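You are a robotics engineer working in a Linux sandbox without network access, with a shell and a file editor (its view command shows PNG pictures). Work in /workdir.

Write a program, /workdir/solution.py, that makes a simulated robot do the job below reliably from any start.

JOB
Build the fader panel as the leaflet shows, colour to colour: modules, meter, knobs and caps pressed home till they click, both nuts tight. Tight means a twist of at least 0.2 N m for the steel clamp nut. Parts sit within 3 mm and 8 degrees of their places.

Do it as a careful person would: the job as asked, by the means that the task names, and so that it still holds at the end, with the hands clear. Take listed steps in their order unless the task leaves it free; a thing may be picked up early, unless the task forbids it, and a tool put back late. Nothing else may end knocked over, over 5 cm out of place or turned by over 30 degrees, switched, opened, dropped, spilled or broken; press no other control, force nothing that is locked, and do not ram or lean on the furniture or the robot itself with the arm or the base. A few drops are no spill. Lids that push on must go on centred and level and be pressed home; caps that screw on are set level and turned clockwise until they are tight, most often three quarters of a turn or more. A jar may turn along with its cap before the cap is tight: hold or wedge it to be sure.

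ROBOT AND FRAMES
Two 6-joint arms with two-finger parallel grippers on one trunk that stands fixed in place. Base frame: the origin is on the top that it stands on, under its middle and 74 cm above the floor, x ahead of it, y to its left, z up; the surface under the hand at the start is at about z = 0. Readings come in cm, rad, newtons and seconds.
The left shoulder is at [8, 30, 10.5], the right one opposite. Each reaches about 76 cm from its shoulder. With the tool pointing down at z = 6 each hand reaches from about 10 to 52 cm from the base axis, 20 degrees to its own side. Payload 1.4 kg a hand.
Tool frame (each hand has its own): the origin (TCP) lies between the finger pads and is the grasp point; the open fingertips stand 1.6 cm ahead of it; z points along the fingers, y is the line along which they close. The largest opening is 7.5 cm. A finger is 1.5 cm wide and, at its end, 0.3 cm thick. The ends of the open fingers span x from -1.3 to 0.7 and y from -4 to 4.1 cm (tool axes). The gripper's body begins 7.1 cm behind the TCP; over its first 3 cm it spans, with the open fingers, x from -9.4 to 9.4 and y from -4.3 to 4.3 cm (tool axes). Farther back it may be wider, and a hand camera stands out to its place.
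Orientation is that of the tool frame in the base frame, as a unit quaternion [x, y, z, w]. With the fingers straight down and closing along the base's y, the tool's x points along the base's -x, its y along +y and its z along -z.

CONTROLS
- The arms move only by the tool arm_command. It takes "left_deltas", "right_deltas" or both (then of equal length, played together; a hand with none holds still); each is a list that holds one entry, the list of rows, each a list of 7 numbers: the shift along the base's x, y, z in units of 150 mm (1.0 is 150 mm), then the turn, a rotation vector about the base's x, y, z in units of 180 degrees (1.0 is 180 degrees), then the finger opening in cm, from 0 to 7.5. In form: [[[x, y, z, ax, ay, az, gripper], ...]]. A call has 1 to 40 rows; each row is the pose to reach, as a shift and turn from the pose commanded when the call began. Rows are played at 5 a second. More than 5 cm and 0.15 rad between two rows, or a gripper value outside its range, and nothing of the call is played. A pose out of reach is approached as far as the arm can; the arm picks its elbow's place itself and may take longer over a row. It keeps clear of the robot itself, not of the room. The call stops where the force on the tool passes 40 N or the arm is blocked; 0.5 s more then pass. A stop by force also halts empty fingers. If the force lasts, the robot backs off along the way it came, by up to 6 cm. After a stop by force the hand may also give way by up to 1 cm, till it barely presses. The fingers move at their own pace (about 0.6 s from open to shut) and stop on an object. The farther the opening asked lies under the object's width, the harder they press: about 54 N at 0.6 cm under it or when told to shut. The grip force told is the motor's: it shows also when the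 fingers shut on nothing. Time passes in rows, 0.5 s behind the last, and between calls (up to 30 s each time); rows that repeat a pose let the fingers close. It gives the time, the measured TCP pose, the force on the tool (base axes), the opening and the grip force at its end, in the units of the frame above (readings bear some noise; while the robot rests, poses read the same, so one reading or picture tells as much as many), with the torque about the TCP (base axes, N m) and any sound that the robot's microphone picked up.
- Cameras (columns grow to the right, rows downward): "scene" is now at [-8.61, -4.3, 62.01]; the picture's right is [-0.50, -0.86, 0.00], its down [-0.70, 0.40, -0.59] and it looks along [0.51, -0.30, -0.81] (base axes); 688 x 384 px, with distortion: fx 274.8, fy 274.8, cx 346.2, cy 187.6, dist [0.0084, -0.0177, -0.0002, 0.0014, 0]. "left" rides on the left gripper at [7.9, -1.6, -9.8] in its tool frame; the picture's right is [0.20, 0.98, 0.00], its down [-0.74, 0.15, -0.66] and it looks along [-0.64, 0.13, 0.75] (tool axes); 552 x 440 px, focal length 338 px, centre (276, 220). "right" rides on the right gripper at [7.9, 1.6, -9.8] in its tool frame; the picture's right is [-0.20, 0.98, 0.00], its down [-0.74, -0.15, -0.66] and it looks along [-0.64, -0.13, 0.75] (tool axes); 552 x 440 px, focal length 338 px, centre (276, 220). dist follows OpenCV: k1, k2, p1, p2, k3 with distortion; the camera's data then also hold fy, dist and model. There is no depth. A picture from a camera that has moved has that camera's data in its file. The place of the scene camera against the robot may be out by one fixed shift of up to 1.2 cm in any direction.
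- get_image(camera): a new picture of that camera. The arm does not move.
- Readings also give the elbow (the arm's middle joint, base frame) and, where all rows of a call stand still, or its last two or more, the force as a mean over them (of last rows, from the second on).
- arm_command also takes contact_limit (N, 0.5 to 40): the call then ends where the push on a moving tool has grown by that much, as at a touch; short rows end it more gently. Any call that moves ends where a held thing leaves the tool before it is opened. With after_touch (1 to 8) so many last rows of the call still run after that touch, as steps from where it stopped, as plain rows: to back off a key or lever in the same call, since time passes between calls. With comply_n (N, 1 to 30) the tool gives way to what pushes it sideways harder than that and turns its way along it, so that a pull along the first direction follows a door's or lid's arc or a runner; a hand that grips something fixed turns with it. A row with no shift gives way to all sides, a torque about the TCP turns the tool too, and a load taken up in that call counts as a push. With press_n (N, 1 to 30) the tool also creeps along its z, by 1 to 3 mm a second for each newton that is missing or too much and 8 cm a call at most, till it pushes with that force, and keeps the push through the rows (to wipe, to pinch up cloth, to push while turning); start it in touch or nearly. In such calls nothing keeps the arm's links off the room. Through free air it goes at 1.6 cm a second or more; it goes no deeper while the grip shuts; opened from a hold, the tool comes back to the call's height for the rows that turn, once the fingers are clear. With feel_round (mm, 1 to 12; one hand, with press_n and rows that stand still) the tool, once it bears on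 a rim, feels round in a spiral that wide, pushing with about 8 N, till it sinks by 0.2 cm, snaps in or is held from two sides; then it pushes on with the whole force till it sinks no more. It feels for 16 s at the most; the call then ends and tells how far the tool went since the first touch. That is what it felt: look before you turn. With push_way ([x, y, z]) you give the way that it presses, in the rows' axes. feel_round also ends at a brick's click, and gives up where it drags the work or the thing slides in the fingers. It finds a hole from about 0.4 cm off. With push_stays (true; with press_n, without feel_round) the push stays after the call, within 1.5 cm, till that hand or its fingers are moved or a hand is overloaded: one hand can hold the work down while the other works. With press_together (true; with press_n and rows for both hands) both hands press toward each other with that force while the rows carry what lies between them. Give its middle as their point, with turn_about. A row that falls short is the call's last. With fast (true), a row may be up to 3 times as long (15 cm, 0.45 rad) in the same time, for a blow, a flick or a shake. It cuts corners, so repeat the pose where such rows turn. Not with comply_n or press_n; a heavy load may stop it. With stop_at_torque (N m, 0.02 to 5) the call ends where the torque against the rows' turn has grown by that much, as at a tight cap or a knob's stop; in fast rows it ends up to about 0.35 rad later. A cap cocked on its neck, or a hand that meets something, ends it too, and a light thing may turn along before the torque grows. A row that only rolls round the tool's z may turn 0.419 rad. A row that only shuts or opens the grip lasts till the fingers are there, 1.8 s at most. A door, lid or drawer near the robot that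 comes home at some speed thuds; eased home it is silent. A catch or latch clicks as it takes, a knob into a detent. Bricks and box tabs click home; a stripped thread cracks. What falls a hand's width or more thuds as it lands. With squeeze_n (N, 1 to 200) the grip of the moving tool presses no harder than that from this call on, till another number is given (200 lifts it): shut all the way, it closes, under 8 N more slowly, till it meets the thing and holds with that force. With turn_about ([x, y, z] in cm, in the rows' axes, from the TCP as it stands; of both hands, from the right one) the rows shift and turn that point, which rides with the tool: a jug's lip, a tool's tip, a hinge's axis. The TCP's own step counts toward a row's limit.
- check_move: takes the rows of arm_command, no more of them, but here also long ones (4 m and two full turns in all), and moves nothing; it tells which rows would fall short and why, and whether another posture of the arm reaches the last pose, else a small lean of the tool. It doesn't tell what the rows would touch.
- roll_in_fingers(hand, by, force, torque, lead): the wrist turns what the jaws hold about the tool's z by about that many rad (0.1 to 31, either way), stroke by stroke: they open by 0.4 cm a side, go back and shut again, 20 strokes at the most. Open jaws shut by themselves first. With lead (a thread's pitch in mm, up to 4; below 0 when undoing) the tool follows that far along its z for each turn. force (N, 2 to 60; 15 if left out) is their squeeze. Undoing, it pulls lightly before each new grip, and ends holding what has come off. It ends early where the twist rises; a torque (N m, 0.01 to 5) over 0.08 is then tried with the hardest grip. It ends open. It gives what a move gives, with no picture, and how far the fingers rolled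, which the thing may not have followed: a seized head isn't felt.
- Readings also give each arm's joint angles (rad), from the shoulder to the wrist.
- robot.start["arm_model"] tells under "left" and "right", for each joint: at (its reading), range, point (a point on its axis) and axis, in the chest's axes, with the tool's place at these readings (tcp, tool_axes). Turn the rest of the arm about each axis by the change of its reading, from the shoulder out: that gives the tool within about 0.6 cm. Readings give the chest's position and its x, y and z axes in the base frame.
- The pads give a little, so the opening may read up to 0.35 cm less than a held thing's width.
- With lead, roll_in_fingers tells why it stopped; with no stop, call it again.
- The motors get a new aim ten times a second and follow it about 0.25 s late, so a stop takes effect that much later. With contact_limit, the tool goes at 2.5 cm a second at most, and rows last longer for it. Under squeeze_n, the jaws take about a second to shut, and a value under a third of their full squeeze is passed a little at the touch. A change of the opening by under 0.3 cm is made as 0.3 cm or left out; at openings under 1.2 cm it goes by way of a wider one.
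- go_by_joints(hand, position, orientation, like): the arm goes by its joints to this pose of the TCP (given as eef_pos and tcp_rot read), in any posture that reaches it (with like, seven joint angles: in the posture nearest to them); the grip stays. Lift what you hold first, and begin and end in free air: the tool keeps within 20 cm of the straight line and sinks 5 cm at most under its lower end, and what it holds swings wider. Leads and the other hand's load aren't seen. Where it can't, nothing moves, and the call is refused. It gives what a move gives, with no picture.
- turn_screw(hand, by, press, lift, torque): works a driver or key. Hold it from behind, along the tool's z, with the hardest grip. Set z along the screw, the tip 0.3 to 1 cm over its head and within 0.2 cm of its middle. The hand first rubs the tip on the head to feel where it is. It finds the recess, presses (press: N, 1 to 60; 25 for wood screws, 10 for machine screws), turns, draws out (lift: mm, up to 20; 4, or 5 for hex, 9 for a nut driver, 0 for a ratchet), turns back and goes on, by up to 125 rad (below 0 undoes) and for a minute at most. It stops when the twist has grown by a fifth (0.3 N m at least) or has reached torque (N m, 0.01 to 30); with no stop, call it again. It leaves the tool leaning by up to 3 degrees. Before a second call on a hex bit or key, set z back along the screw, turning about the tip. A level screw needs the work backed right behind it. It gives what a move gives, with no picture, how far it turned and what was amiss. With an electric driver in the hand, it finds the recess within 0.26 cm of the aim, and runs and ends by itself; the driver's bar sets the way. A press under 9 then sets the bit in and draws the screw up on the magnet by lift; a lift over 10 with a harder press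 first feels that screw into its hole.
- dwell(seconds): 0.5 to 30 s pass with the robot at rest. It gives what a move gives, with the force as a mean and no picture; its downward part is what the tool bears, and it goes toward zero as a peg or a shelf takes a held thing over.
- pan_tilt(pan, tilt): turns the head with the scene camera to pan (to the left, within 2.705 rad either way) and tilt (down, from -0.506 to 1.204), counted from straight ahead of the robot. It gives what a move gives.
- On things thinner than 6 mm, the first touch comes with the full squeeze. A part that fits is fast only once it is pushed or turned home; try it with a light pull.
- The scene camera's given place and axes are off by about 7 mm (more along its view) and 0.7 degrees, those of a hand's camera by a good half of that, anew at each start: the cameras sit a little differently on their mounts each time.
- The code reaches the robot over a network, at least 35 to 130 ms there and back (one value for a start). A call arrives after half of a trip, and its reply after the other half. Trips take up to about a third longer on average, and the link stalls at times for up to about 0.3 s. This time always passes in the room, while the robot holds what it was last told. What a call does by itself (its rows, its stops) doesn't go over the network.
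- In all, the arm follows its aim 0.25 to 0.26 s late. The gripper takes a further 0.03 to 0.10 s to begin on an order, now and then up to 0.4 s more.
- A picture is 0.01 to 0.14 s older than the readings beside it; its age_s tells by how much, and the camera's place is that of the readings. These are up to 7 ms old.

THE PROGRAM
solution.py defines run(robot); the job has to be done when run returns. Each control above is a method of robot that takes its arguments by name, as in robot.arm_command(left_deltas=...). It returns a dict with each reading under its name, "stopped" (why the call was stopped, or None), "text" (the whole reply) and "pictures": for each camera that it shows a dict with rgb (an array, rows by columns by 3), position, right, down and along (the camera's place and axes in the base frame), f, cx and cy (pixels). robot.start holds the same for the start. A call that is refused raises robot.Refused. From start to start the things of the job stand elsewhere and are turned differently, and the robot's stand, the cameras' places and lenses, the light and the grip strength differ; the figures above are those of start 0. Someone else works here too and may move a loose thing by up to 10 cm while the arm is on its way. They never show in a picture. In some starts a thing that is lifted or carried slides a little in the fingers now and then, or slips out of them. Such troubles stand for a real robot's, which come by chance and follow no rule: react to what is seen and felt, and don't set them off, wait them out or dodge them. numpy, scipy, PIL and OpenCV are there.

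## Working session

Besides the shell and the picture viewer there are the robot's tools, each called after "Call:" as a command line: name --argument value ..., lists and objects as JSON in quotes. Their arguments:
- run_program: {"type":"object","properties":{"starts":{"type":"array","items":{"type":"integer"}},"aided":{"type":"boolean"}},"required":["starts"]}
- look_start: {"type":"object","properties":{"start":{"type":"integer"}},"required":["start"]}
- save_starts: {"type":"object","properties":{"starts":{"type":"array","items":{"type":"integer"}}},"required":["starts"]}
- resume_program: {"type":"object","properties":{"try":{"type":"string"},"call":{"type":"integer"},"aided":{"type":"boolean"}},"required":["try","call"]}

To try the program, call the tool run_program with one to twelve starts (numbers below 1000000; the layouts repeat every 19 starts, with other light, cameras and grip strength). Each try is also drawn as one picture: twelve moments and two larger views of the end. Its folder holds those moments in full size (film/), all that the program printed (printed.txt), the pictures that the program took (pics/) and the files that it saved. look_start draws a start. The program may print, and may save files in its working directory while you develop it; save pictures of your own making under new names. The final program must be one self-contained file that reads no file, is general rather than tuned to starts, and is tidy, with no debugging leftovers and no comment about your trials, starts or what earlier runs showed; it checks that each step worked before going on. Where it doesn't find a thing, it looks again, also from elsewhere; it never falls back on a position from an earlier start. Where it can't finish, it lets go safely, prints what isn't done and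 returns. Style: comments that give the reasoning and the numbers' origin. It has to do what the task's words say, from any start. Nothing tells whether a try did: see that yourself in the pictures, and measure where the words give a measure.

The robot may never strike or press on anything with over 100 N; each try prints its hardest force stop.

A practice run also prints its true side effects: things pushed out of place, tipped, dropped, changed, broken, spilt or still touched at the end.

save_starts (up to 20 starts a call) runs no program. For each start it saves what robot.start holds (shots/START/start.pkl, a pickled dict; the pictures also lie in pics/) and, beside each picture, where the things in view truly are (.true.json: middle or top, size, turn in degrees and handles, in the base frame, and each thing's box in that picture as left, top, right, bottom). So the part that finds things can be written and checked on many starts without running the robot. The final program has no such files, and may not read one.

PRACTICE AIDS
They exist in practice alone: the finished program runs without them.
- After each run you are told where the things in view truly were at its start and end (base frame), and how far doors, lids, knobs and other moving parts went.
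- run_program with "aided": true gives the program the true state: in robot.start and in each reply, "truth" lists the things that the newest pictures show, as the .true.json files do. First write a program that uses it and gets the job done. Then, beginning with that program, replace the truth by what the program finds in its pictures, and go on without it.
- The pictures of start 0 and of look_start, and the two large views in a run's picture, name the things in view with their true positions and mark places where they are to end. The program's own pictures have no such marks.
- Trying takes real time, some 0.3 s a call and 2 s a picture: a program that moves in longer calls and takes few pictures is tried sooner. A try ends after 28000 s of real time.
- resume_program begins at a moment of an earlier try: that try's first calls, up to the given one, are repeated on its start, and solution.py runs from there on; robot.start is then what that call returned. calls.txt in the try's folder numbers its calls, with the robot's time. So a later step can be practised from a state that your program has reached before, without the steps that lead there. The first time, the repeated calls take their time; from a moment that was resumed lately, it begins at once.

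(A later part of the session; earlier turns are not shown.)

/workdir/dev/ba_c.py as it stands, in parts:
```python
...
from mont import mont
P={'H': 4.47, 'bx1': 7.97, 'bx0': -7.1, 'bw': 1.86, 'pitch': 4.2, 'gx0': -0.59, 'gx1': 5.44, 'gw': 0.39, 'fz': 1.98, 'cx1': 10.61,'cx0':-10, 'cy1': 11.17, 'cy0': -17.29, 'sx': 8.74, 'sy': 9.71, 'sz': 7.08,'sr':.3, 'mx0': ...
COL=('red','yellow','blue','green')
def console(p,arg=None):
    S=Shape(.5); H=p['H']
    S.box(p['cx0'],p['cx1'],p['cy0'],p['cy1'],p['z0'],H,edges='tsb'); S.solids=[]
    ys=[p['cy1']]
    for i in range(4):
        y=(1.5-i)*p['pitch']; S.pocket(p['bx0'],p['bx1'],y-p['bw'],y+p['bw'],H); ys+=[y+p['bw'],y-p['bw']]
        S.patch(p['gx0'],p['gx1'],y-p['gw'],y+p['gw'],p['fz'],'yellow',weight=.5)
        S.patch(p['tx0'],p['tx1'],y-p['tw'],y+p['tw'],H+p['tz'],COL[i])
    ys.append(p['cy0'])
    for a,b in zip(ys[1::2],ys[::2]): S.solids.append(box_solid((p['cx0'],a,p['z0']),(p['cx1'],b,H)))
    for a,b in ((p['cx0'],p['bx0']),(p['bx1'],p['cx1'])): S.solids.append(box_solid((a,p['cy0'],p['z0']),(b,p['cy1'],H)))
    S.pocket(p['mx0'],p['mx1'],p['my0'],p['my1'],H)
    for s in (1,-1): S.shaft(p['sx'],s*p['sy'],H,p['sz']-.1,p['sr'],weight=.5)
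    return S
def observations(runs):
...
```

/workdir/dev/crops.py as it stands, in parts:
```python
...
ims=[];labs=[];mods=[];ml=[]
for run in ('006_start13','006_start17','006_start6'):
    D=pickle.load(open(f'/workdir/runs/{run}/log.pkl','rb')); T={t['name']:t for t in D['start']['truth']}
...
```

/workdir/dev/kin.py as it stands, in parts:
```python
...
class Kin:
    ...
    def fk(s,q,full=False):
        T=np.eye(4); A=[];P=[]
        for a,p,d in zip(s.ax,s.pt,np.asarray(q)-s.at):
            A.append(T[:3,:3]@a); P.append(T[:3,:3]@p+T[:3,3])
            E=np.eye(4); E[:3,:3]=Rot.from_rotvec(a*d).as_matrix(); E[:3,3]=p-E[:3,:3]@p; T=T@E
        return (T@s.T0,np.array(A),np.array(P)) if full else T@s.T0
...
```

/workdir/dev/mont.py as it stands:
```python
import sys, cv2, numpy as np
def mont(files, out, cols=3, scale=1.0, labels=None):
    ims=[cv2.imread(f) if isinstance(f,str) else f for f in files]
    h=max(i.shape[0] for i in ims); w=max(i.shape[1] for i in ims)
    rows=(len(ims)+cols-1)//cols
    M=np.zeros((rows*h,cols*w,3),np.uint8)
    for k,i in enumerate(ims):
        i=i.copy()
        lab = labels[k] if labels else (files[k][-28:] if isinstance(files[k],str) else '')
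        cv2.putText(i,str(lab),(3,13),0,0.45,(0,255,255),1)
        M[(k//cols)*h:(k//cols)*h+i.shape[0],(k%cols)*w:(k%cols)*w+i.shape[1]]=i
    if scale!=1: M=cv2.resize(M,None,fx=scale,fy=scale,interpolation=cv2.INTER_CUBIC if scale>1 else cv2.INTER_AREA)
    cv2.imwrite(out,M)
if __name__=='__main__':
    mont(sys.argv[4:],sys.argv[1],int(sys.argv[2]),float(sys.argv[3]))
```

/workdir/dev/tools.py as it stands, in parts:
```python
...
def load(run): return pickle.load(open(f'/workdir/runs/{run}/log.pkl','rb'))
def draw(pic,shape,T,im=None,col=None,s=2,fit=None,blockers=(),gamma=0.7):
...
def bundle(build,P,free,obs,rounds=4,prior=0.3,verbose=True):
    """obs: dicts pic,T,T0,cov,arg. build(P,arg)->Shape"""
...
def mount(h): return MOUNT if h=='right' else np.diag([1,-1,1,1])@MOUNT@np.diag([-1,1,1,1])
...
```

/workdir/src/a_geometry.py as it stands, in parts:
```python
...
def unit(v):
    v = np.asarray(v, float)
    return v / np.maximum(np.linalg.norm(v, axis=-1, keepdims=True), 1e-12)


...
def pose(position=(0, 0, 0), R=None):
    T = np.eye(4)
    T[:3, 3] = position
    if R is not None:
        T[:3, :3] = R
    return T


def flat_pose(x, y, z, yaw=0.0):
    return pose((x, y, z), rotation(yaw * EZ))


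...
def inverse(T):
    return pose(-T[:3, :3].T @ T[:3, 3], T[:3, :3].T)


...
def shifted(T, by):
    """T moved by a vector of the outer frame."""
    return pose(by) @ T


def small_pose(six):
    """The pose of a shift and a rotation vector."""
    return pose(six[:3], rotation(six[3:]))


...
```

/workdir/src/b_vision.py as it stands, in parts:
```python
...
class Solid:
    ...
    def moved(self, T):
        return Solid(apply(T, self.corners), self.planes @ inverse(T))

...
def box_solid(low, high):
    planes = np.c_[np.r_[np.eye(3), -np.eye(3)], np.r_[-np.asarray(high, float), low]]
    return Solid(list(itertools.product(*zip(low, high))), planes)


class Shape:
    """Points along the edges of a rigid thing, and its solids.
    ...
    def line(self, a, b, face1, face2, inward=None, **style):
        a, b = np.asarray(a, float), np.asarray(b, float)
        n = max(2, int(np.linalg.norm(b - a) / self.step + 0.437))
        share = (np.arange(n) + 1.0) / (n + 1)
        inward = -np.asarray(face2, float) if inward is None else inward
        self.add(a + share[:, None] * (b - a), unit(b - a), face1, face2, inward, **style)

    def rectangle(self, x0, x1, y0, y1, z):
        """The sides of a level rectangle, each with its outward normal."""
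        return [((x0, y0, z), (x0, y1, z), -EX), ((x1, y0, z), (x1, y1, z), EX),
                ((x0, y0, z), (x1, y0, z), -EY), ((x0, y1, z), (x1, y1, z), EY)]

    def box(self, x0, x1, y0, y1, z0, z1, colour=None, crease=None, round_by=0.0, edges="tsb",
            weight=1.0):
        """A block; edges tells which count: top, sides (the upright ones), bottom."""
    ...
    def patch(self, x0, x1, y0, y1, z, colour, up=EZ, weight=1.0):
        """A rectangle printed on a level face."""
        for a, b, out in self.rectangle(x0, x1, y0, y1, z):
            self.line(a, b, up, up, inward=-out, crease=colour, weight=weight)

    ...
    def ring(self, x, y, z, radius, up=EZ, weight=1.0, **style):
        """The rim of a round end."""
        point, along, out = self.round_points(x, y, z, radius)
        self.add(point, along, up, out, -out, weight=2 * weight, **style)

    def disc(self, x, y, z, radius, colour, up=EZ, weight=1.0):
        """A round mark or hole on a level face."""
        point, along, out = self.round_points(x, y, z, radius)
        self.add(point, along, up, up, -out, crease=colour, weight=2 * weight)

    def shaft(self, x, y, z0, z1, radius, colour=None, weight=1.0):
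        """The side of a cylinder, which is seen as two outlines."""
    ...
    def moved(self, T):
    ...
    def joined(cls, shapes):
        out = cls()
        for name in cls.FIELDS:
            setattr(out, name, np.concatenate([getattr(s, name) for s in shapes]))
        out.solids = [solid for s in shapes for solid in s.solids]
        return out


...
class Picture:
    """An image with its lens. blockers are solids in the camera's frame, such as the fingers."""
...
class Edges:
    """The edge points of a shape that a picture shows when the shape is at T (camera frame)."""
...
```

View /workdir/view/a.png

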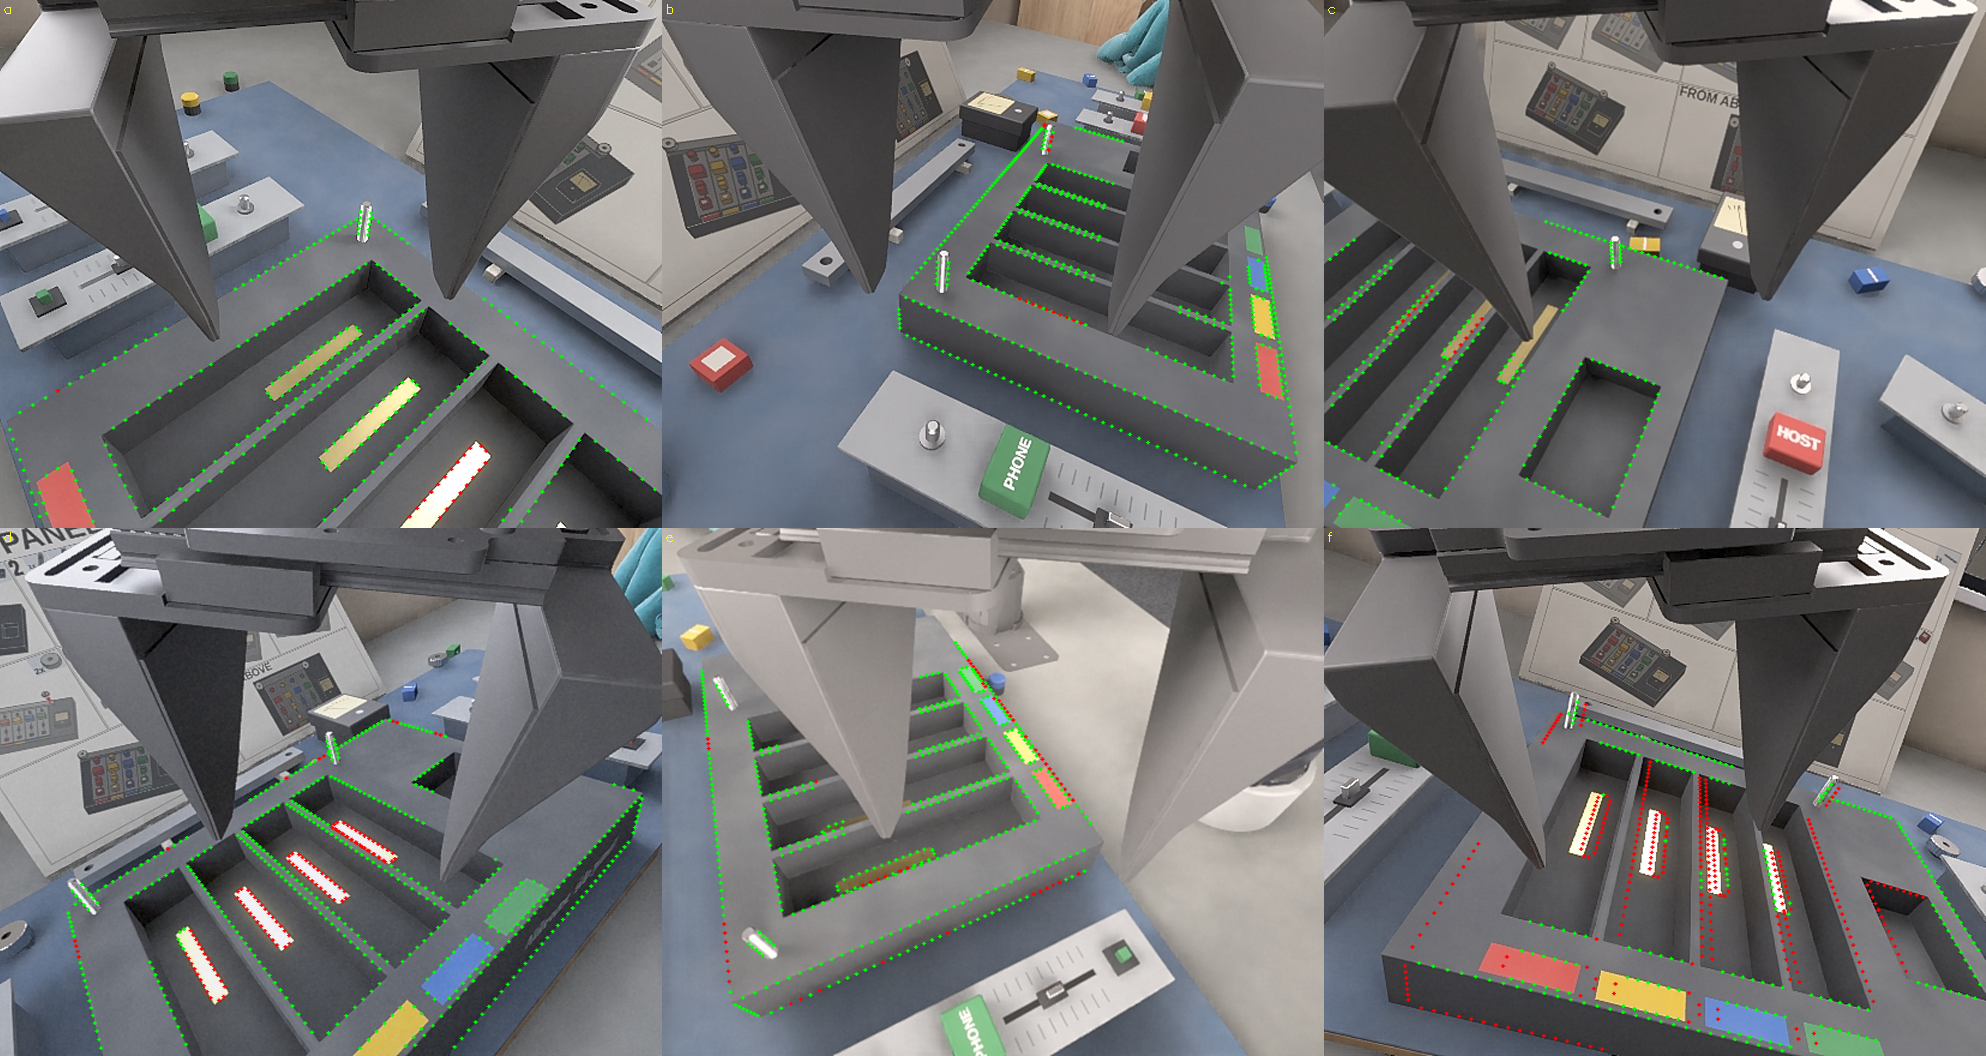

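```bash
cd /workdir; sed -i "s/p\['fz'\],'yellow',weight=.5/p['fz'],'light',weight=.5/; s/'cx0':-10,/'cx0':-9.95,/" dev/ba_c.py; python3 dev/ba_c.py | tail -1; cat > dev/armfit.py <<'E'
from tools import *
from kin import Kin
from scipy.optimize import least_squares
import json
def data():
    P,R=pickle.load(open('/workdir/dev/console.pkl','rb')); out={}
    for run in sorted({r[0] for r in R}):
        D=load(run); s=run.split('start')[1]; bar=json.load(open(f'/workdir/shots/{s}/pics/000_scene.true.json'))['things'][0]['centre']; C=flat_pose(bar[0]-17,bar[1],0)
        for h in ('right','left'):
            K=Kin(D['start'],h); rows=[]
            idx=[i for i,l in enumerate(D['log']) if l['cam']==h]
            if not idx: continue
            giv={i:Picture(D['log'][i]['pic']).given for i in idx}
            q={i:np.array(D['log'][i]['read'][h+'_joint angles'])[[0,1,3,4,5,6]] for i in idx}
            # given = shift * fk(q) * mount
            f=lambda x:np.concatenate([gap(shifted(K.fk(q[i])@mount(h)@small_pose(x[:6]),x[6:]),giv[i])*[1,1,1,20,20,20] for i in idx])
            g=least_squares(f,np.zeros(9)); x=g.x
            qq={}
            for i in idx:
                T=shifted(giv[i],-x[6:])@inverse(mount(h)@small_pose(x[:6])); qq[i]=least_squares(lambda v:gap(K.fk(v),T)*[1,1,1,20,20,20],q[i]).x
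            for r in R:
                if r[0]==run and r[1] in idx and r[3]>.7:
                    i=r[1]; rows.append(dict(q=qq[i],dq=qq[i]-qq.get(i-1,qq[i]),Tc=r[2],info=r[4],F=D['log'][i]['read']))
            out[run,h]=(K,C,rows,x)
    return out
if __name__=='__main__':
    out=data(); pickle.dump(out,open('/workdir/dev/armdata.pkl','wb'))
    for k,(K,C,rows,x) in out.items(): print(k,len(rows),x)
E
python3 dev/armfit.py; cat > dev/armfit2.py <<'E'
from armfit import *
out=pickle.load(open('/workdir/dev/armdata.pkl','rb'))
def torque(K,q):
    T,A,P=K.fk(q,True); pts=[(P[1]+P[2])/2,(P[2]+P[3])/2,P[3],P[4],T[:3,3]-11*T[:3,2]]; m=[1.4,1.0,.45,.4,.9]; first=[1,2,3,4,5]
    return np.array([sum(mm*9.81*A[j]@np.cross(p-P[j],-EZ)/100 for p,mm,f in zip(pts,m,first) if f>=j) for j in range(6)])
def fit(K,C,rows,h,use):
    for r in rows: r['tau']=torque(K,r['q'])
    def model(x,r):
        q=r['q']+x[:6]*DEG+use[1]*x[18:24]*r['tau']*DEG+use[2]*x[24:30]*np.sign(r['dq'])*DEG+use[3]*x[30:36]*np.tanh(r['tau']/.05)*DEG
        return small_pose(use[0]*x[12:18]*[1,1,1,DEG,DEG,DEG])@K.fk(q)
    def raw(x):
        o=[]
        for r in rows:
            Tc=r['Tc'].copy(); Tc[:3,3]*=1+x[36]/100
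            M=mount(h)@small_pose(x[6:12]*[1,1,1,DEG,DEG,DEG]); o.append(gap(model(x,r),C@inverse(Tc)@inverse(M))*[1,1,1,1/DEG,1/DEG,1/DEG])
        return np.array(o)
    pr=np.r_[[3]*6,[.3]*3,[.3]*3,[.3,.3,.3,.3,.3,.3],[1]*6,[.5]*6,[.5]*6,1]
    s=least_squares(lambda x:np.r_[(raw(x)/[.03,.03,.03,.1,.1,.1]).ravel(),x/pr],np.zeros(37),loss='soft_l1',f_scale=2)
    return s.x,raw(s.x)
if __name__=='__main__':
  np.set_printoptions(precision=2)
  for (run,h),(K,C,rows,_) in out.items():
    if len(rows)<14: continue
    print(run,h,len(rows))
    for use in ((0,0,0,0),(1,0,0,0),(1,1,0,0),(1,1,1,0),(1,1,1,1)):
        x,r=fit(K,C,rows,h,use); print('  ',use,r.std(0))
    print('   off',x[:6],'mount',x[6:12],'base',x[12:18],'\n   flex',x[18:24],'lash',x[24:30],'glash',x[30:36],'scale',x[36].round(2))
E
python3 dev/armfit2.py
```

```text
bx1=7.996, bx0=-7.140, bw=1.869, gx0=-0.593, gx1=5.444, gw=0.417, fz=2.055, cx1=10.625, cx0=-9.760, cy1=11.192, cy0=-17.186, sy=9.695, sz=7.080(±0.30), sr=0.290, mx0=-4.939, mx1=1.786, my0=-15.660, my1=-10.927, tx0=-9.543, tx1=-8.424, tw=1.710, z0=1.092
('004_start2', 'right') 12 [ 0.008 -0.055  0.062 -0.001 -0.001 -0.001  0.011 -0.105  0.107]
('005_start0', 'right') 22 [ 0.008 -0.05   0.08   0.    -0.001  0.001 -0.1    0.101  0.122]
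('005_start0', 'left') 22 [-0.011 -0.021  0.033  0.     0.    -0.     0.035  0.039  0.007]
('005_start10', 'right') 22 [ 0.011 -0.049  0.072 -0.001 -0.001 -0.001 -0.09  -0.036  0.121]
('005_start10', 'left') 14 [-0.011 -0.079  0.076 -0.001  0.001 -0.    -0.01   0.056  0.076]
('005_start11', 'right') 22 [ 0.013 -0.164  0.084 -0.    -0.     0.    -0.072  0.098  0.129]
('005_start11', 'left') 22 [-0.022 -0.04   0.059  0.     0.001  0.     0.047  0.044  0.022]
('005_start5', 'right') 22 [ 0.003 -0.019  0.026 -0.     0.001 -0.     0.095  0.09   0.041]
('005_start5', 'left') 22 [-0.02  -0.066  0.073  0.     0.002 -0.001  0.028 -0.034  0.032]
005_start0 right 22
   (0, 0, 0, 0) [0.16 0.29 0.28 0.38 0.15 0.2 ]
   (1, 0, 0, 0) [0.06 0.06 0.04 0.11 0.14 0.17]
   (1, 1, 0, 0) [0.04 0.06 0.04 0.08 0.11 0.17]
   (1, 1, 1, 0) [0.03 0.03 0.02 0.07 0.08 0.08]
   (1, 1, 1, 1) [0.03 0.03 0.02 0.07 0.07 0.08]
   off [ 0.33  0.43  0.94  3.67  1.83 -4.02] mount [-0.02  0.08 -0.31  0.27 -0.16 -0.19] base [ 1.77  0.29 -0.59 -0.32 -1.5   0.38] 
   flex [ 0.    0.04 -0.06  0.97  0.8  -0.27] lash [-0.15 -0.08 -0.02 -0.04 -0.03 -0.05] glash [-0.    0.01  0.03 -0.04 -0.11  0.01] scale -0.12
005_start0 left 22
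   (0, 0, 0, 0) [0.13 0.08 0.17 0.24 0.13 0.34]
   (1, 0, 0, 0) [0.12 0.06 0.04 0.16 0.11 0.21]
   (1, 1, 0, 0) [0.11 0.06 0.04 0.08 0.09 0.21]
   (1, 1, 1, 0) [0.07 0.04 0.02 0.06 0.07 0.09]
   (1, 1, 1, 1) [0.07 0.04 0.02 0.05 0.08 0.09]
   off [-0.13  0.77  0.81 -0.36  0.2  -1.88] mount [-0.21  0.29  0.09  0.69  0.04  0.12] base [ 0.24 -0.08 -0.19  0.01 -1.48 -0.12] 
   flex [-0.    0.03 -0.04  0.43  1.31 -0.22] lash [-0.16 -0.05  0.01 -0.01 -0.09 -0.06] glash [-0.    0.02  0.02  0.04 -0.1  -0.02] scale 0.03
005_start10 right 22
   (0, 0, 0, 0) [0.09 0.08 0.1  0.19 0.23 0.22]
   (1, 0, 0, 0) [0.06 0.05 0.05 0.14 0.22 0.21]
   (1, 1, 0, 0) [0.06 0.05 0.04 0.13 0.17 0.19]
   (1, 1, 1, 0) [0.03 0.02 0.04 0.09 0.14 0.1 ]
   (1, 1, 1, 1) [0.03 0.02 0.04 0.09 0.14 0.1 ]
   off [ 0.49  0.5  -0.56  1.21  1.75 -2.28] mount [ 0.14 -0.27 -0.22  0.26 -0.09 -0.16] base [ 0.47  0.18  0.03  0.14 -0.71  0.23] 
   flex [ 0.    0.03  0.11  0.17  0.61 -0.51] lash [-0.17 -0.04 -0.01 -0.08 -0.09 -0.06] glash [-0.    0.01 -0.02  0.04 -0.    0.02] scale 0.04
005_start10 left 14
   (0, 0, 0, 0) [0.07 0.18 0.12 0.26 0.26 0.22]
   (1, 0, 0, 0) [0.06 0.06 0.05 0.15 0.19 0.17]
   (1, 1, 0, 0) [0.06 0.05 0.04 0.12 0.13 0.17]
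   (1, 1, 1, 0) [0.02 0.02 0.02 0.08 0.12 0.05]
   (1, 1, 1, 1) [0.02 0.02 0.02 0.08 0.12 0.05]
   off [-0.4   0.5   2.    3.24 -0.5  -0.5 ] mount [0.3  0.36 0.5  0.29 0.38 0.21] base [ 1.4   0.02 -0.47  0.18 -0.86 -0.31] 
   flex [ 0.   -0.02 -0.24  0.64  0.71 -0.27] lash [-0.16  0.04 -0.   -0.1  -0.09 -0.05] glash [-0.    0.01  0.05 -0.02 -0.02  0.05] scale -0.24
005_start11 right 22
   (0, 0, 0, 0) [0.09 0.11 0.13 0.22 0.22 0.28]
   (1, 0, 0, 0) [0.08 0.06 0.04 0.11 0.21 0.2 ]
   (1, 1, 0, 0) [0.07 0.05 0.04 0.12 0.16 0.19]
   (1, 1, 1, 0) [0.04 0.04 0.02 0.08 0.14 0.07]
   (1, 1, 1, 1) [0.04 0.04 0.02 0.08 0.14 0.07]
   off [-0.21  0.52  1.01  1.03 -0.04  2.46] mount [ 0.25  0.47  0.27  0.67 -0.01 -0.03] base [ 0.82 -0.29 -0.23  0.02 -1.64  0.24] 
   flex [ 0.    0.04 -0.04  0.43  0.68 -0.08] lash [-0.13 -0.07  0.   -0.03 -0.12 -0.13] glash [ 0.    0.01  0.03  0.05 -0.02  0.01] scale -0.03
005_start11 left 22
   (0, 0, 0, 0) [0.06 0.06 0.08 0.13 0.21 0.23]
   (1, 0, 0, 0) [0.06 0.05 0.04 0.09 0.22 0.24]
   (1, 1, 0, 0) [0.06 0.04 0.03 0.07 0.13 0.23]
   (1, 1, 1, 0) [0.03 0.03 0.02 0.07 0.08 0.12]
   (1, 1, 1, 1) [0.03 0.03 0.02 0.07 0.08 0.12]
   off [ 0.06 -0.35 -0.97  0.68  0.28  1.56] mount [-0.14 -0.37  0.82  0.21  0.18  0.18] base [ 0.35  0.28 -0.17  0.2  -0.58 -0.14] 
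   flex [ 0.    0.05  0.22 -0.01  0.71 -0.43] lash [-0.17 -0.05 -0.02 -0.1  -0.06 -0.16] glash [-0.   -0.01 -0.03  0.08 -0.02  0.03] scale -0.07
005_start5 right 22
   (0, 0, 0, 0) [0.06 0.07 0.07 0.17 0.16 0.18]
   (1, 0, 0, 0) [0.06 0.06 0.03 0.11 0.16 0.19]
   (1, 1, 0, 0) [0.06 0.06 0.03 0.07 0.1  0.18]
   (1, 1, 1, 0) [0.03 0.05 0.02 0.07 0.06 0.11]
   (1, 1, 1, 1) [0.03 0.04 0.02 0.07 0.05 0.1 ]
   off [ 0.21 -0.09  0.66  0.31  1.48 -0.1 ] mount [-0.14  0.    0.45  0.12 -0.16 -0.09] base [ 0.25  0.16 -0.16 -0.   -0.69  0.14] 
   flex [-0.    0.03 -0.04  0.35  0.57 -0.31] lash [-0.14 -0.04 -0.01 -0.06 -0.09 -0.11] glash [ 0.   -0.    0.02  0.03 -0.05  0.  ] scale -0.03
005_start5 left 22
   (0, 0, 0, 0) [0.07 0.15 0.22 0.23 0.19 0.21]
   (1, 0, 0, 0) [0.05 0.05 0.04 0.11 0.15 0.18]
   (1, 1, 0, 0) [0.05 0.05 0.03 0.08 0.1  0.17]
   (1, 1, 1, 0) [0.03 0.03 0.02 0.07 0.07 0.05]
   (1, 1, 1, 1) [0.03 0.03 0.02 0.07 0.06 0.05]
   off [ 0.06  0.25 -0.54 -1.77 -1.4   6.07] mount [ 0.03  0.41 -0.17  0.26 -0.11 -0.17] base [-0.43  0.8  -0.11  0.32 -0.98  0.25] 
   flex [0.   0.03 0.17 0.18 0.59 0.02] lash [-0.14 -0.04 -0.03 -0.02 -0.1  -0.09] glash [-0.    0.01 -0.01  0.05 -0.02 -0.01] scale 0.31
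```

```bash
cd /workdir; cat > dev/tri2.py <<'E'
from armfit2 import *
K,C,rows,x0=out['004_start2','right']; D=load('004_start2'); L=D['log']
x,r=fit(K,C,rows,'right',(1,0,1,0))
def cam(i):
    T=shifted(Picture(L[i]['pic']).given,-x0[6:])@inverse(mount('right')@small_pose(x0[:6]))
    q=least_squares(lambda v:gap(K.fk(v),T)*[1,1,1,20,20,20],np.array(L[i]['read']['right_joint angles'])[[0,1,3,4,5,6]]).x
    return small_pose(x[12:18]*[1,1,1,DEG,DEG,DEG])@K.fk(q+x[:6]*DEG)@mount('right')@small_pose(x[6:12]*[1,1,1,DEG,DEG,DEG])
tiles={14:(0,0),15:(1,0),16:(2,0),17:(0,1),18:(1,1),19:(2,1),21:(0,2),25:(1,2),27:(2,2),2:(2,0),4:(1,1),5:(2,1)}
def ray(i,u,v):
    c,r=tiles[i]; p=np.array([551-((u+.5)/1.2-.5-c*552),439-((v+.5)/1.2-.5-r*440)]); T=cam(i); return T[:3,3],unit(T[:3,:3]@np.r_[(p-[275.5,219.5])/338.1,1])
def tri(*o):
    A=np.zeros((3,3));b=np.zeros(3)
    for k in o: c,d=ray(*k); M=np.eye(3)-np.outer(d,d); A+=M; b+=M@c
    return np.linalg.solve(A,b)
def lev(z,*k): c,d=ray(*k); return c+d*(z-c[2])/d[2]
Y=np.array([29.5,-44.5,1]); Rd=np.array([29.5,-36.5,1])
for n,o,ref in [('plate far l',[(14,298,190),(15,1027,317),(16,1827,327),(17,133,952)],Y),('plate far r',[(14,356,179),(15,1105,294),(16,1901,400),(17,133,868)],Y),('red plate near r',[(14,348,513),(16,1409,461),(17,661,997)],Rd),
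 ('shaft top',[(14,349,201),(15,1103,348),(16,1813,390),(17,208,873)],Y),('tang top',[(14,243,370),(17,481,994),(25,939,1428)],Rd),('key top',[(14,270,466),(16,1441,381),(17,582,951),(25,967,1508)],Rd),
 ('label mid',[(14,378,235),(15,1166,427),(16,1741,437),(17,289,838)],Y),('slot far',[(14,233,326),(16,1596,317),(17,406,1031)],Rd),('slot near',[(14,258,432),(16,1488,369),(17,538,976)],Rd),('meter dot',[(15,747,293),(18,702,979),(25,791,1256),(5,1685,693),(2,1961,251)],[45.7,-30.5,1])]:
    print(n,tri(*o)-ref)
z=3.6
for n,k,zz,ref in [('keybase',(14,247,459),z+.2,Rd),('keybase',(14,299,489),z+.2,Rd),('washer',(15,902,426),z+.1,Rd),('washer',(15,930,425),z+.1,Rd),('label',(15,1113,417),5.1,Y),('label',(15,1181,391),5.1,Y),('label',(15,1213,433),5.1,Y),('label',(15,1144,462),5.1,Y),('carr',(17,453,995),z+.25,Rd),('carr',(17,501,1006),z+.25,Rd),
  ('tick',(14,222,444),z,Rd),('tick',(14,240,439),z,Rd),('tick',(14,280,421),z,Rd),('tick',(14,297,416),z,Rd),('body',(17,184,962),1,Y),('body',(16,1461,458),1,Rd),
  ('dial',(2,1869,199),4.6,[45.7,-30.5,1]),('dial',(2,1938,190),4.6,[45.7,-30.5,1]),('dial',(2,1979,228),4.6,[45.7,-30.5,1]),('dial',(2,1910,241),4.6,[45.7,-30.5,1]),('case',(2,1859,198),4.6,[45.7,-30.5,1]),('case',(5,1647,707),4.6,[45.7,-30.5,1]),('case',(5,1728,698),4.6,[45.7,-30.5,1]),('case',(5,1634,652),4.6,[45.7,-30.5,1])]:
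    print(n,lev(zz,*k)-ref)
E
python3 dev/tri2.py; grep -o '"name": "needle meter[^}]*' shots/2/pics/000_scene.true.json;  grep -o '"name": "steel[^}]*' shots/6/pics/000_scene.true.json
```

```text
plate far l [8.459 1.773 3.049]
plate far r [ 8.357 -2.194  3.056]
red plate near r [-8.943 -0.694  1.699]
shaft top [ 5.185 -0.143  3.94 ]
tang top [-2.716 -0.227  3.478]
key top [-6.704 -0.224  3.609]
label mid [ 1.541 -0.157  4.452]
slot far [-0.088 -0.302  2.924]
slot near [-5.107 -0.204  2.907]
meter dot [-2.213 -0.109  3.688]
keybase [-5.872  0.448  2.8  ]
keybase [-7.466 -0.956  2.8  ]
washer [5.635 0.392 2.7  ]
washer [ 5.289 -0.627  2.7  ]
label [2.622 1.221 4.1  ]
label [ 2.577 -1.674  4.1  ]
label [ 0.913 -1.683  4.1  ]
label [0.957 1.097 4.1  ]
carr [-2.036 -0.775  2.85 ]
carr [-3.343  0.089  2.85 ]
tick [-4.94  1.19  2.6 ]
tick [-5.007  0.535  2.6  ]
tick [-4.907 -1.039  2.6  ]
tick [-4.962 -1.705  2.6  ]
body [7.479 1.217 0.   ]
body [-7.615 -1.761  0.   ]
dial [2.753 2.101 3.6  ]
dial [ 2.769 -2.573  3.6  ]
dial [-0.837 -2.433  3.6  ]
dial [-1.056  1.982  3.6  ]
case [2.959 2.637 3.6  ]
case [-3.204  2.572  3.6  ]
case [-3.051 -2.71   3.6  ]
case [3.62  2.312 3.6  ]
"name": "needle meter", "centre": [45.7, -30.5, 2.8], "size": [5.2, 7.2, 3.5], "yaw": -90.0, "tilt": 0, "foot_top_z": [1.0, 4.5], "box": [445, 66, 472, 95]
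"name": "steel clamp nut", "centre": [37.5, 33.8, 0.7], "size": [2.6, 2.6, 1.3], "yaw": 110.0, "tilt": 0, "foot_top_z": [0.0, 1.3], "box": [152, 180, 165, 190]
```

```bash
cd /workdir; cat > dev/ba_m.py <<'E'
from tools import *
from mont import mont
import ba_c, json
Pc,R=pickle.load(open('/workdir/dev/console.pkl','rb'))
P=dict(Pc); P.update(H=4.38,fz=1.96,sz=6.99,z0=1.0,ox=0,oy=0,px=8.6,pw=2.06,pz=2.7,pt=.2,ux0=-7.5,ux1=7.5,uw=1.8,lx0=.7,lx1=2.7,lw=1.45,lz=4.2,lr=.2,kx=-6.55,kb=.72,kbz=2.85,ks=.25,kz=3.35,fx=-2.55,fl=2.5,fw=.125,cl=.55,cw=.35,cz=2.95,gx=5.35,wr=.55,wz=2.85,
  rx=17,ry=0,rl=10.8,rw=1.0,rz0=1.8,rz1=2.7,hy=9.7,hr=.35,
  ex=16.2,ey=-17,el=3.6,ew=2.6,ez=4.5,ez0=3.0,er=.2,dx0=-.8,dx1=3.0,dw=2.25,dox=-2.2,dor=.4,fl2=3.3,fw2=2.3)
def module(p,c):
    S=Shape(.4); z=p['pz']
    S.box(-p['px'],p['px'],-p['pw'],p['pw'],z-p['pt'],z,colour='light',edges='t')
    S.box(p['ux0'],p['ux1'],-p['uw'],p['uw'],0,z-p['pt'],edges='sb',weight=.5)
    S.box(p['lx0'],p['lx1'],-p['lw'],p['lw'],z-p['lr'],p['lz'],colour=c,round_by=p['lr'],edges='ts')
    for a,b,o in S.rectangle(p['lx0'],p['lx1'],-p['lw'],p['lw'],z): S.line(a,b,o,o,inward=EZ,crease=c,weight=.3)
    S.box(p['kx']-p['kb'],p['kx']+p['kb'],-p['kb'],p['kb'],z,p['kbz'],colour='dark',edges='tb')
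    S.box(p['kx']-p['ks'],p['kx']+p['ks'],-p['ks'],p['ks'],p['kbz'],p['kz'],colour=c,edges='tsb')
    S.patch(p['fx']-p['fl'],p['fx']+p['fl'],-p['fw'],p['fw'],z,'dark')
    S.box(p['fx']-p['cl'],p['fx']+p['cl'],-p['cw'],p['cw'],z,p['cz'],colour='dark',edges='tb')
    S.solids.append(box_solid((p['fx']-.45,-.15,z),(p['fx']+.45,.15,3.5)))
    S.ring(p['gx'],0,p['wz'],p['wr']); S.shaft(p['gx'],0,p['wz'],3.6,.3,weight=.2)
    return S
def bar(p):
    S=Shape(.5); S.box(-p['rw'],p['rw'],-p['rl'],p['rl'],p['rz0'],p['rz1'],edges='tsb')
    S.step=.2
    for s in (1,-1): S.disc(0,s*p['hy'],p['rz1'],p['hr'],'dark')
    return S
def meter(p):
    S=Shape(.4); S.box(-p['el'],p['el'],-p['ew'],p['ew'],p['ez0'],p['ez'],round_by=p['er'])
    S.box(-p['fl2'],p['fl2'],-p['fw2'],p['fw2'],1,p['ez0'],edges='sb')
    S.patch(p['dx0'],p['dx1'],-p['dw'],p['dw'],p['ez'],'light'); S.step=.2; S.disc(p['dox'],0,p['ez'],p['dor'],'light'); return S
def scene(p,arg):
    L=[ba_c.console(p),bar(p).moved(pose((p['rx']+p['ox'],p['ry']+p['oy'],0)))]
    for c,y in (('red',-23),('yellow',-31),('green',17),('blue',25)):
        if c not in arg: L.append(module(p,c).moved(pose((p['ox'],y+p['oy'],1))))
    if 'meter' not in arg: L.append(meter(p).moved(pose((p['ex']+p['ox'],p['ey']+p['oy'],0))))
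    return Shape.joined(L)
def truth(run):
    D=load(run); T={}
    for t in D['start'].get('truth',[]): T[t['name']]=t
    return T
if __name__=='__main__':
    obs=ba_c.observations(['004_start2','005_start11','005_start5','005_start10','005_start0','006_start17','006_start6','006_start13'])
    skip={'2':(),'11':('meter',),'5':('yellow',),'10':(),'0':('meter',),'17':(),'6':(),'13':('meter',)}
    known={(r[0],r[1]):r[2] for r in R if r[3]>.7}
    for o in obs:
        o['arg']=skip[o['run'].split('start')[1]]; o['min']=.4
        if (o['run'],o['i']) in known: o['T']=known[o['run'],o['i']]@pose((0,0,.09))
    obs=[o for o in obs if ('T' in o or not o['run'].startswith('005')) and len(Edges(o['pic'],scene(P,o['arg']),o['T0']))>200]
    print(len(obs))
    free=[k for k in P if k not in('sx','tz','sz','z0','rx','ry','pt')]
    P=bundle(scene,P,free,obs,rounds=6,prior=.15)
    for o in obs:
        if o['fit'].support<.6: o['T']=None
    P=bundle(scene,P,free,obs,rounds=4,prior=.15)
    pickle.dump((P,[(o['run'],o['i'],o['T'],o['fit'].support,o['fit'].information) for o in obs]),open('/workdir/dev/scene.pkl','wb'))
    print([(o['run'][9:],o['i'],round(o['fit'].support,2)) for o in obs if not o['run'].startswith('005')])
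    sel=[o for o in obs if (o['run'][9:],o['i']) in (('2',2),('2',16),('17',22),('2',15))]
    mont([cv2.rotate(draw(o['pic'],scene(P,o['arg']),o['T'],s=1.8),cv2.ROTATE_180)[200:] for o in sel],'/workdir/view/a.png',2,1,labels='abcdef')
E
time python3 dev/ba_m.py
```

```text
216
0 used 215 support 0.82 med|off| 0.183 max step 0.167
1 used 215 support 0.875 med|off| 0.148 max step 0.102
2 used 215 support 0.901 med|off| 0.142 max step 0.046
3 used 215 support 0.902 med|off| 0.139 max step 0.03
4 used 215 support 0.902 med|off| 0.137 max step 0.027
5 used 215 support 0.901 med|off| 0.137 max step 0.025
H=4.368, bx1=7.998, bx0=-7.136, bw=1.869, pitch=4.199, gx0=-0.589, gx1=5.447, gw=0.417, fz=1.952, cx1=10.626, cx0=-9.757, cy1=11.188, cy0=-17.187, sy=9.693, sr=0.291, mx0=-4.939, mx1=1.793, my0=-15.660, my1=-10.926, tx0=-9.539, tx1=-8.420, tw=1.710, ox=-0.066, oy=-0.002, px=8.594, pw=2.039, pz=2.677, ux0=-7.467, ux1=7.431, uw=1.776, lx0=0.631, lx1=2.552, lw=1.275, lz=4.165, lr=0.057, kx=-6.711, kb=0.715, kbz=2.761, ks=0.240, kz=3.436, fx=-2.581, fl=2.561, fw=0.165, cl=0.721, cw=0.399, cz=2.708, gx=5.301, wr=0.556, wz=2.866, rl=10.785, rw=0.999, rz0=1.829, rz1=2.686, hy=9.700, hr=0.339, ex=16.212, ey=-17.009, el=3.605, ew=2.575, ez=4.494, ez0=2.891, er=0.198(±0.02), dx0=-0.906, dx1=2.889, dw=2.208, dox=-2.101, dor=0.359, fl2=3.262, fw2=2.260
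0 used 216 support 0.898 med|off| 0.139 max step 0.02
1 used 216 support 0.899 med|off| 0.138 max step 0.014
2 used 216 support 0.899 med|off| 0.137 max step 0.008
3 used 216 support 0.898 med|off| 0.136 max step 0.013
H=4.368, bx1=8.003, bx0=-7.131, bw=1.869, pitch=4.199, gx0=-0.584, gx1=5.451, gw=0.417, fz=1.952, cx1=10.630, cx0=-9.752, cy1=11.188, cy0=-17.186, sy=9.695, sr=0.295, mx0=-4.934, mx1=1.798, my0=-15.660, my1=-10.926, tx0=-9.534, tx1=-8.415, tw=1.709, ox=-0.061, oy=-0.002, px=8.594, pw=2.039, pz=2.676, ux0=-7.467, ux1=7.431, uw=1.776, lx0=0.631, lx1=2.551, lw=1.274, lz=4.164, lr=0.054, kx=-6.711, kb=0.715, kbz=2.752, ks=0.240, kz=3.436, fx=-2.581, fl=2.561, fw=0.165, cl=0.723, cw=0.399, cz=2.708, gx=5.299, wr=0.553, wz=2.875, rl=10.785, rw=0.999, rz0=1.828, rz1=2.685, hy=9.700, hr=0.339, ex=16.209, ey=-17.009, el=3.601, ew=2.579, ez=4.494, ez0=2.912, er=0.190(±0.02), dx0=-0.904, dx1=2.891, dw=2.207, dox=-2.099, dor=0.359, fl2=3.260, fw2=2.261
[('2', 0, 0.95), ('2', 1, 0.97), ('2', 2, 0.93), ('2', 3, 0.95), ('2', 4, 0.89), ('2', 5, 0.93), ('2', 6, 0.93), ('2', 7, 0.93), ('2', 8, 0.94), ('2', 9, 0.92), ('2', 10, 0.94), ('2', 11, 0.94), ('2', 12, 0.92), ('2', 13, 0.94), ('2', 14, 0.93), ('2', 15, 0.93), ('2', 16, 0.93), ('2', 17, 0.84), ('2', 22, 0.93), ('2', 23, 0.94), ('2', 24, 0.94), ('2', 25, 0.94), ('2', 26, 0.94), ('2', 27, 0.95), ('17', 22, 0.77), ('17', 23, 0.85), ('17', 24, 0.92), ('17', 25, 0.93), ('17', 26, 0.93), ('17', 27, 0.87), ('17', 28, 0.83), ('17', 33, 0.93), ('6', 16, 0.79), ('6', 17, 0.72), ('6', 18, 0.81), ('6', 19, 0.88), ('6', 20, 0.92), ('6', 21, 0.88), ('6', 22, 0.84), ('6', 23, 0.75), ('6', 28, 0.9), ('13', 24, 0.76), ('13', 25, 0.74), ('13', 26, 0.78), ('13', 27, 0.87), ('13', 28, 0.43), ('13', 29, 0.93), ('13', 30, 0.86)]
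real	3m28.329s
user	5m44.458s
sys	0m2.228s
```

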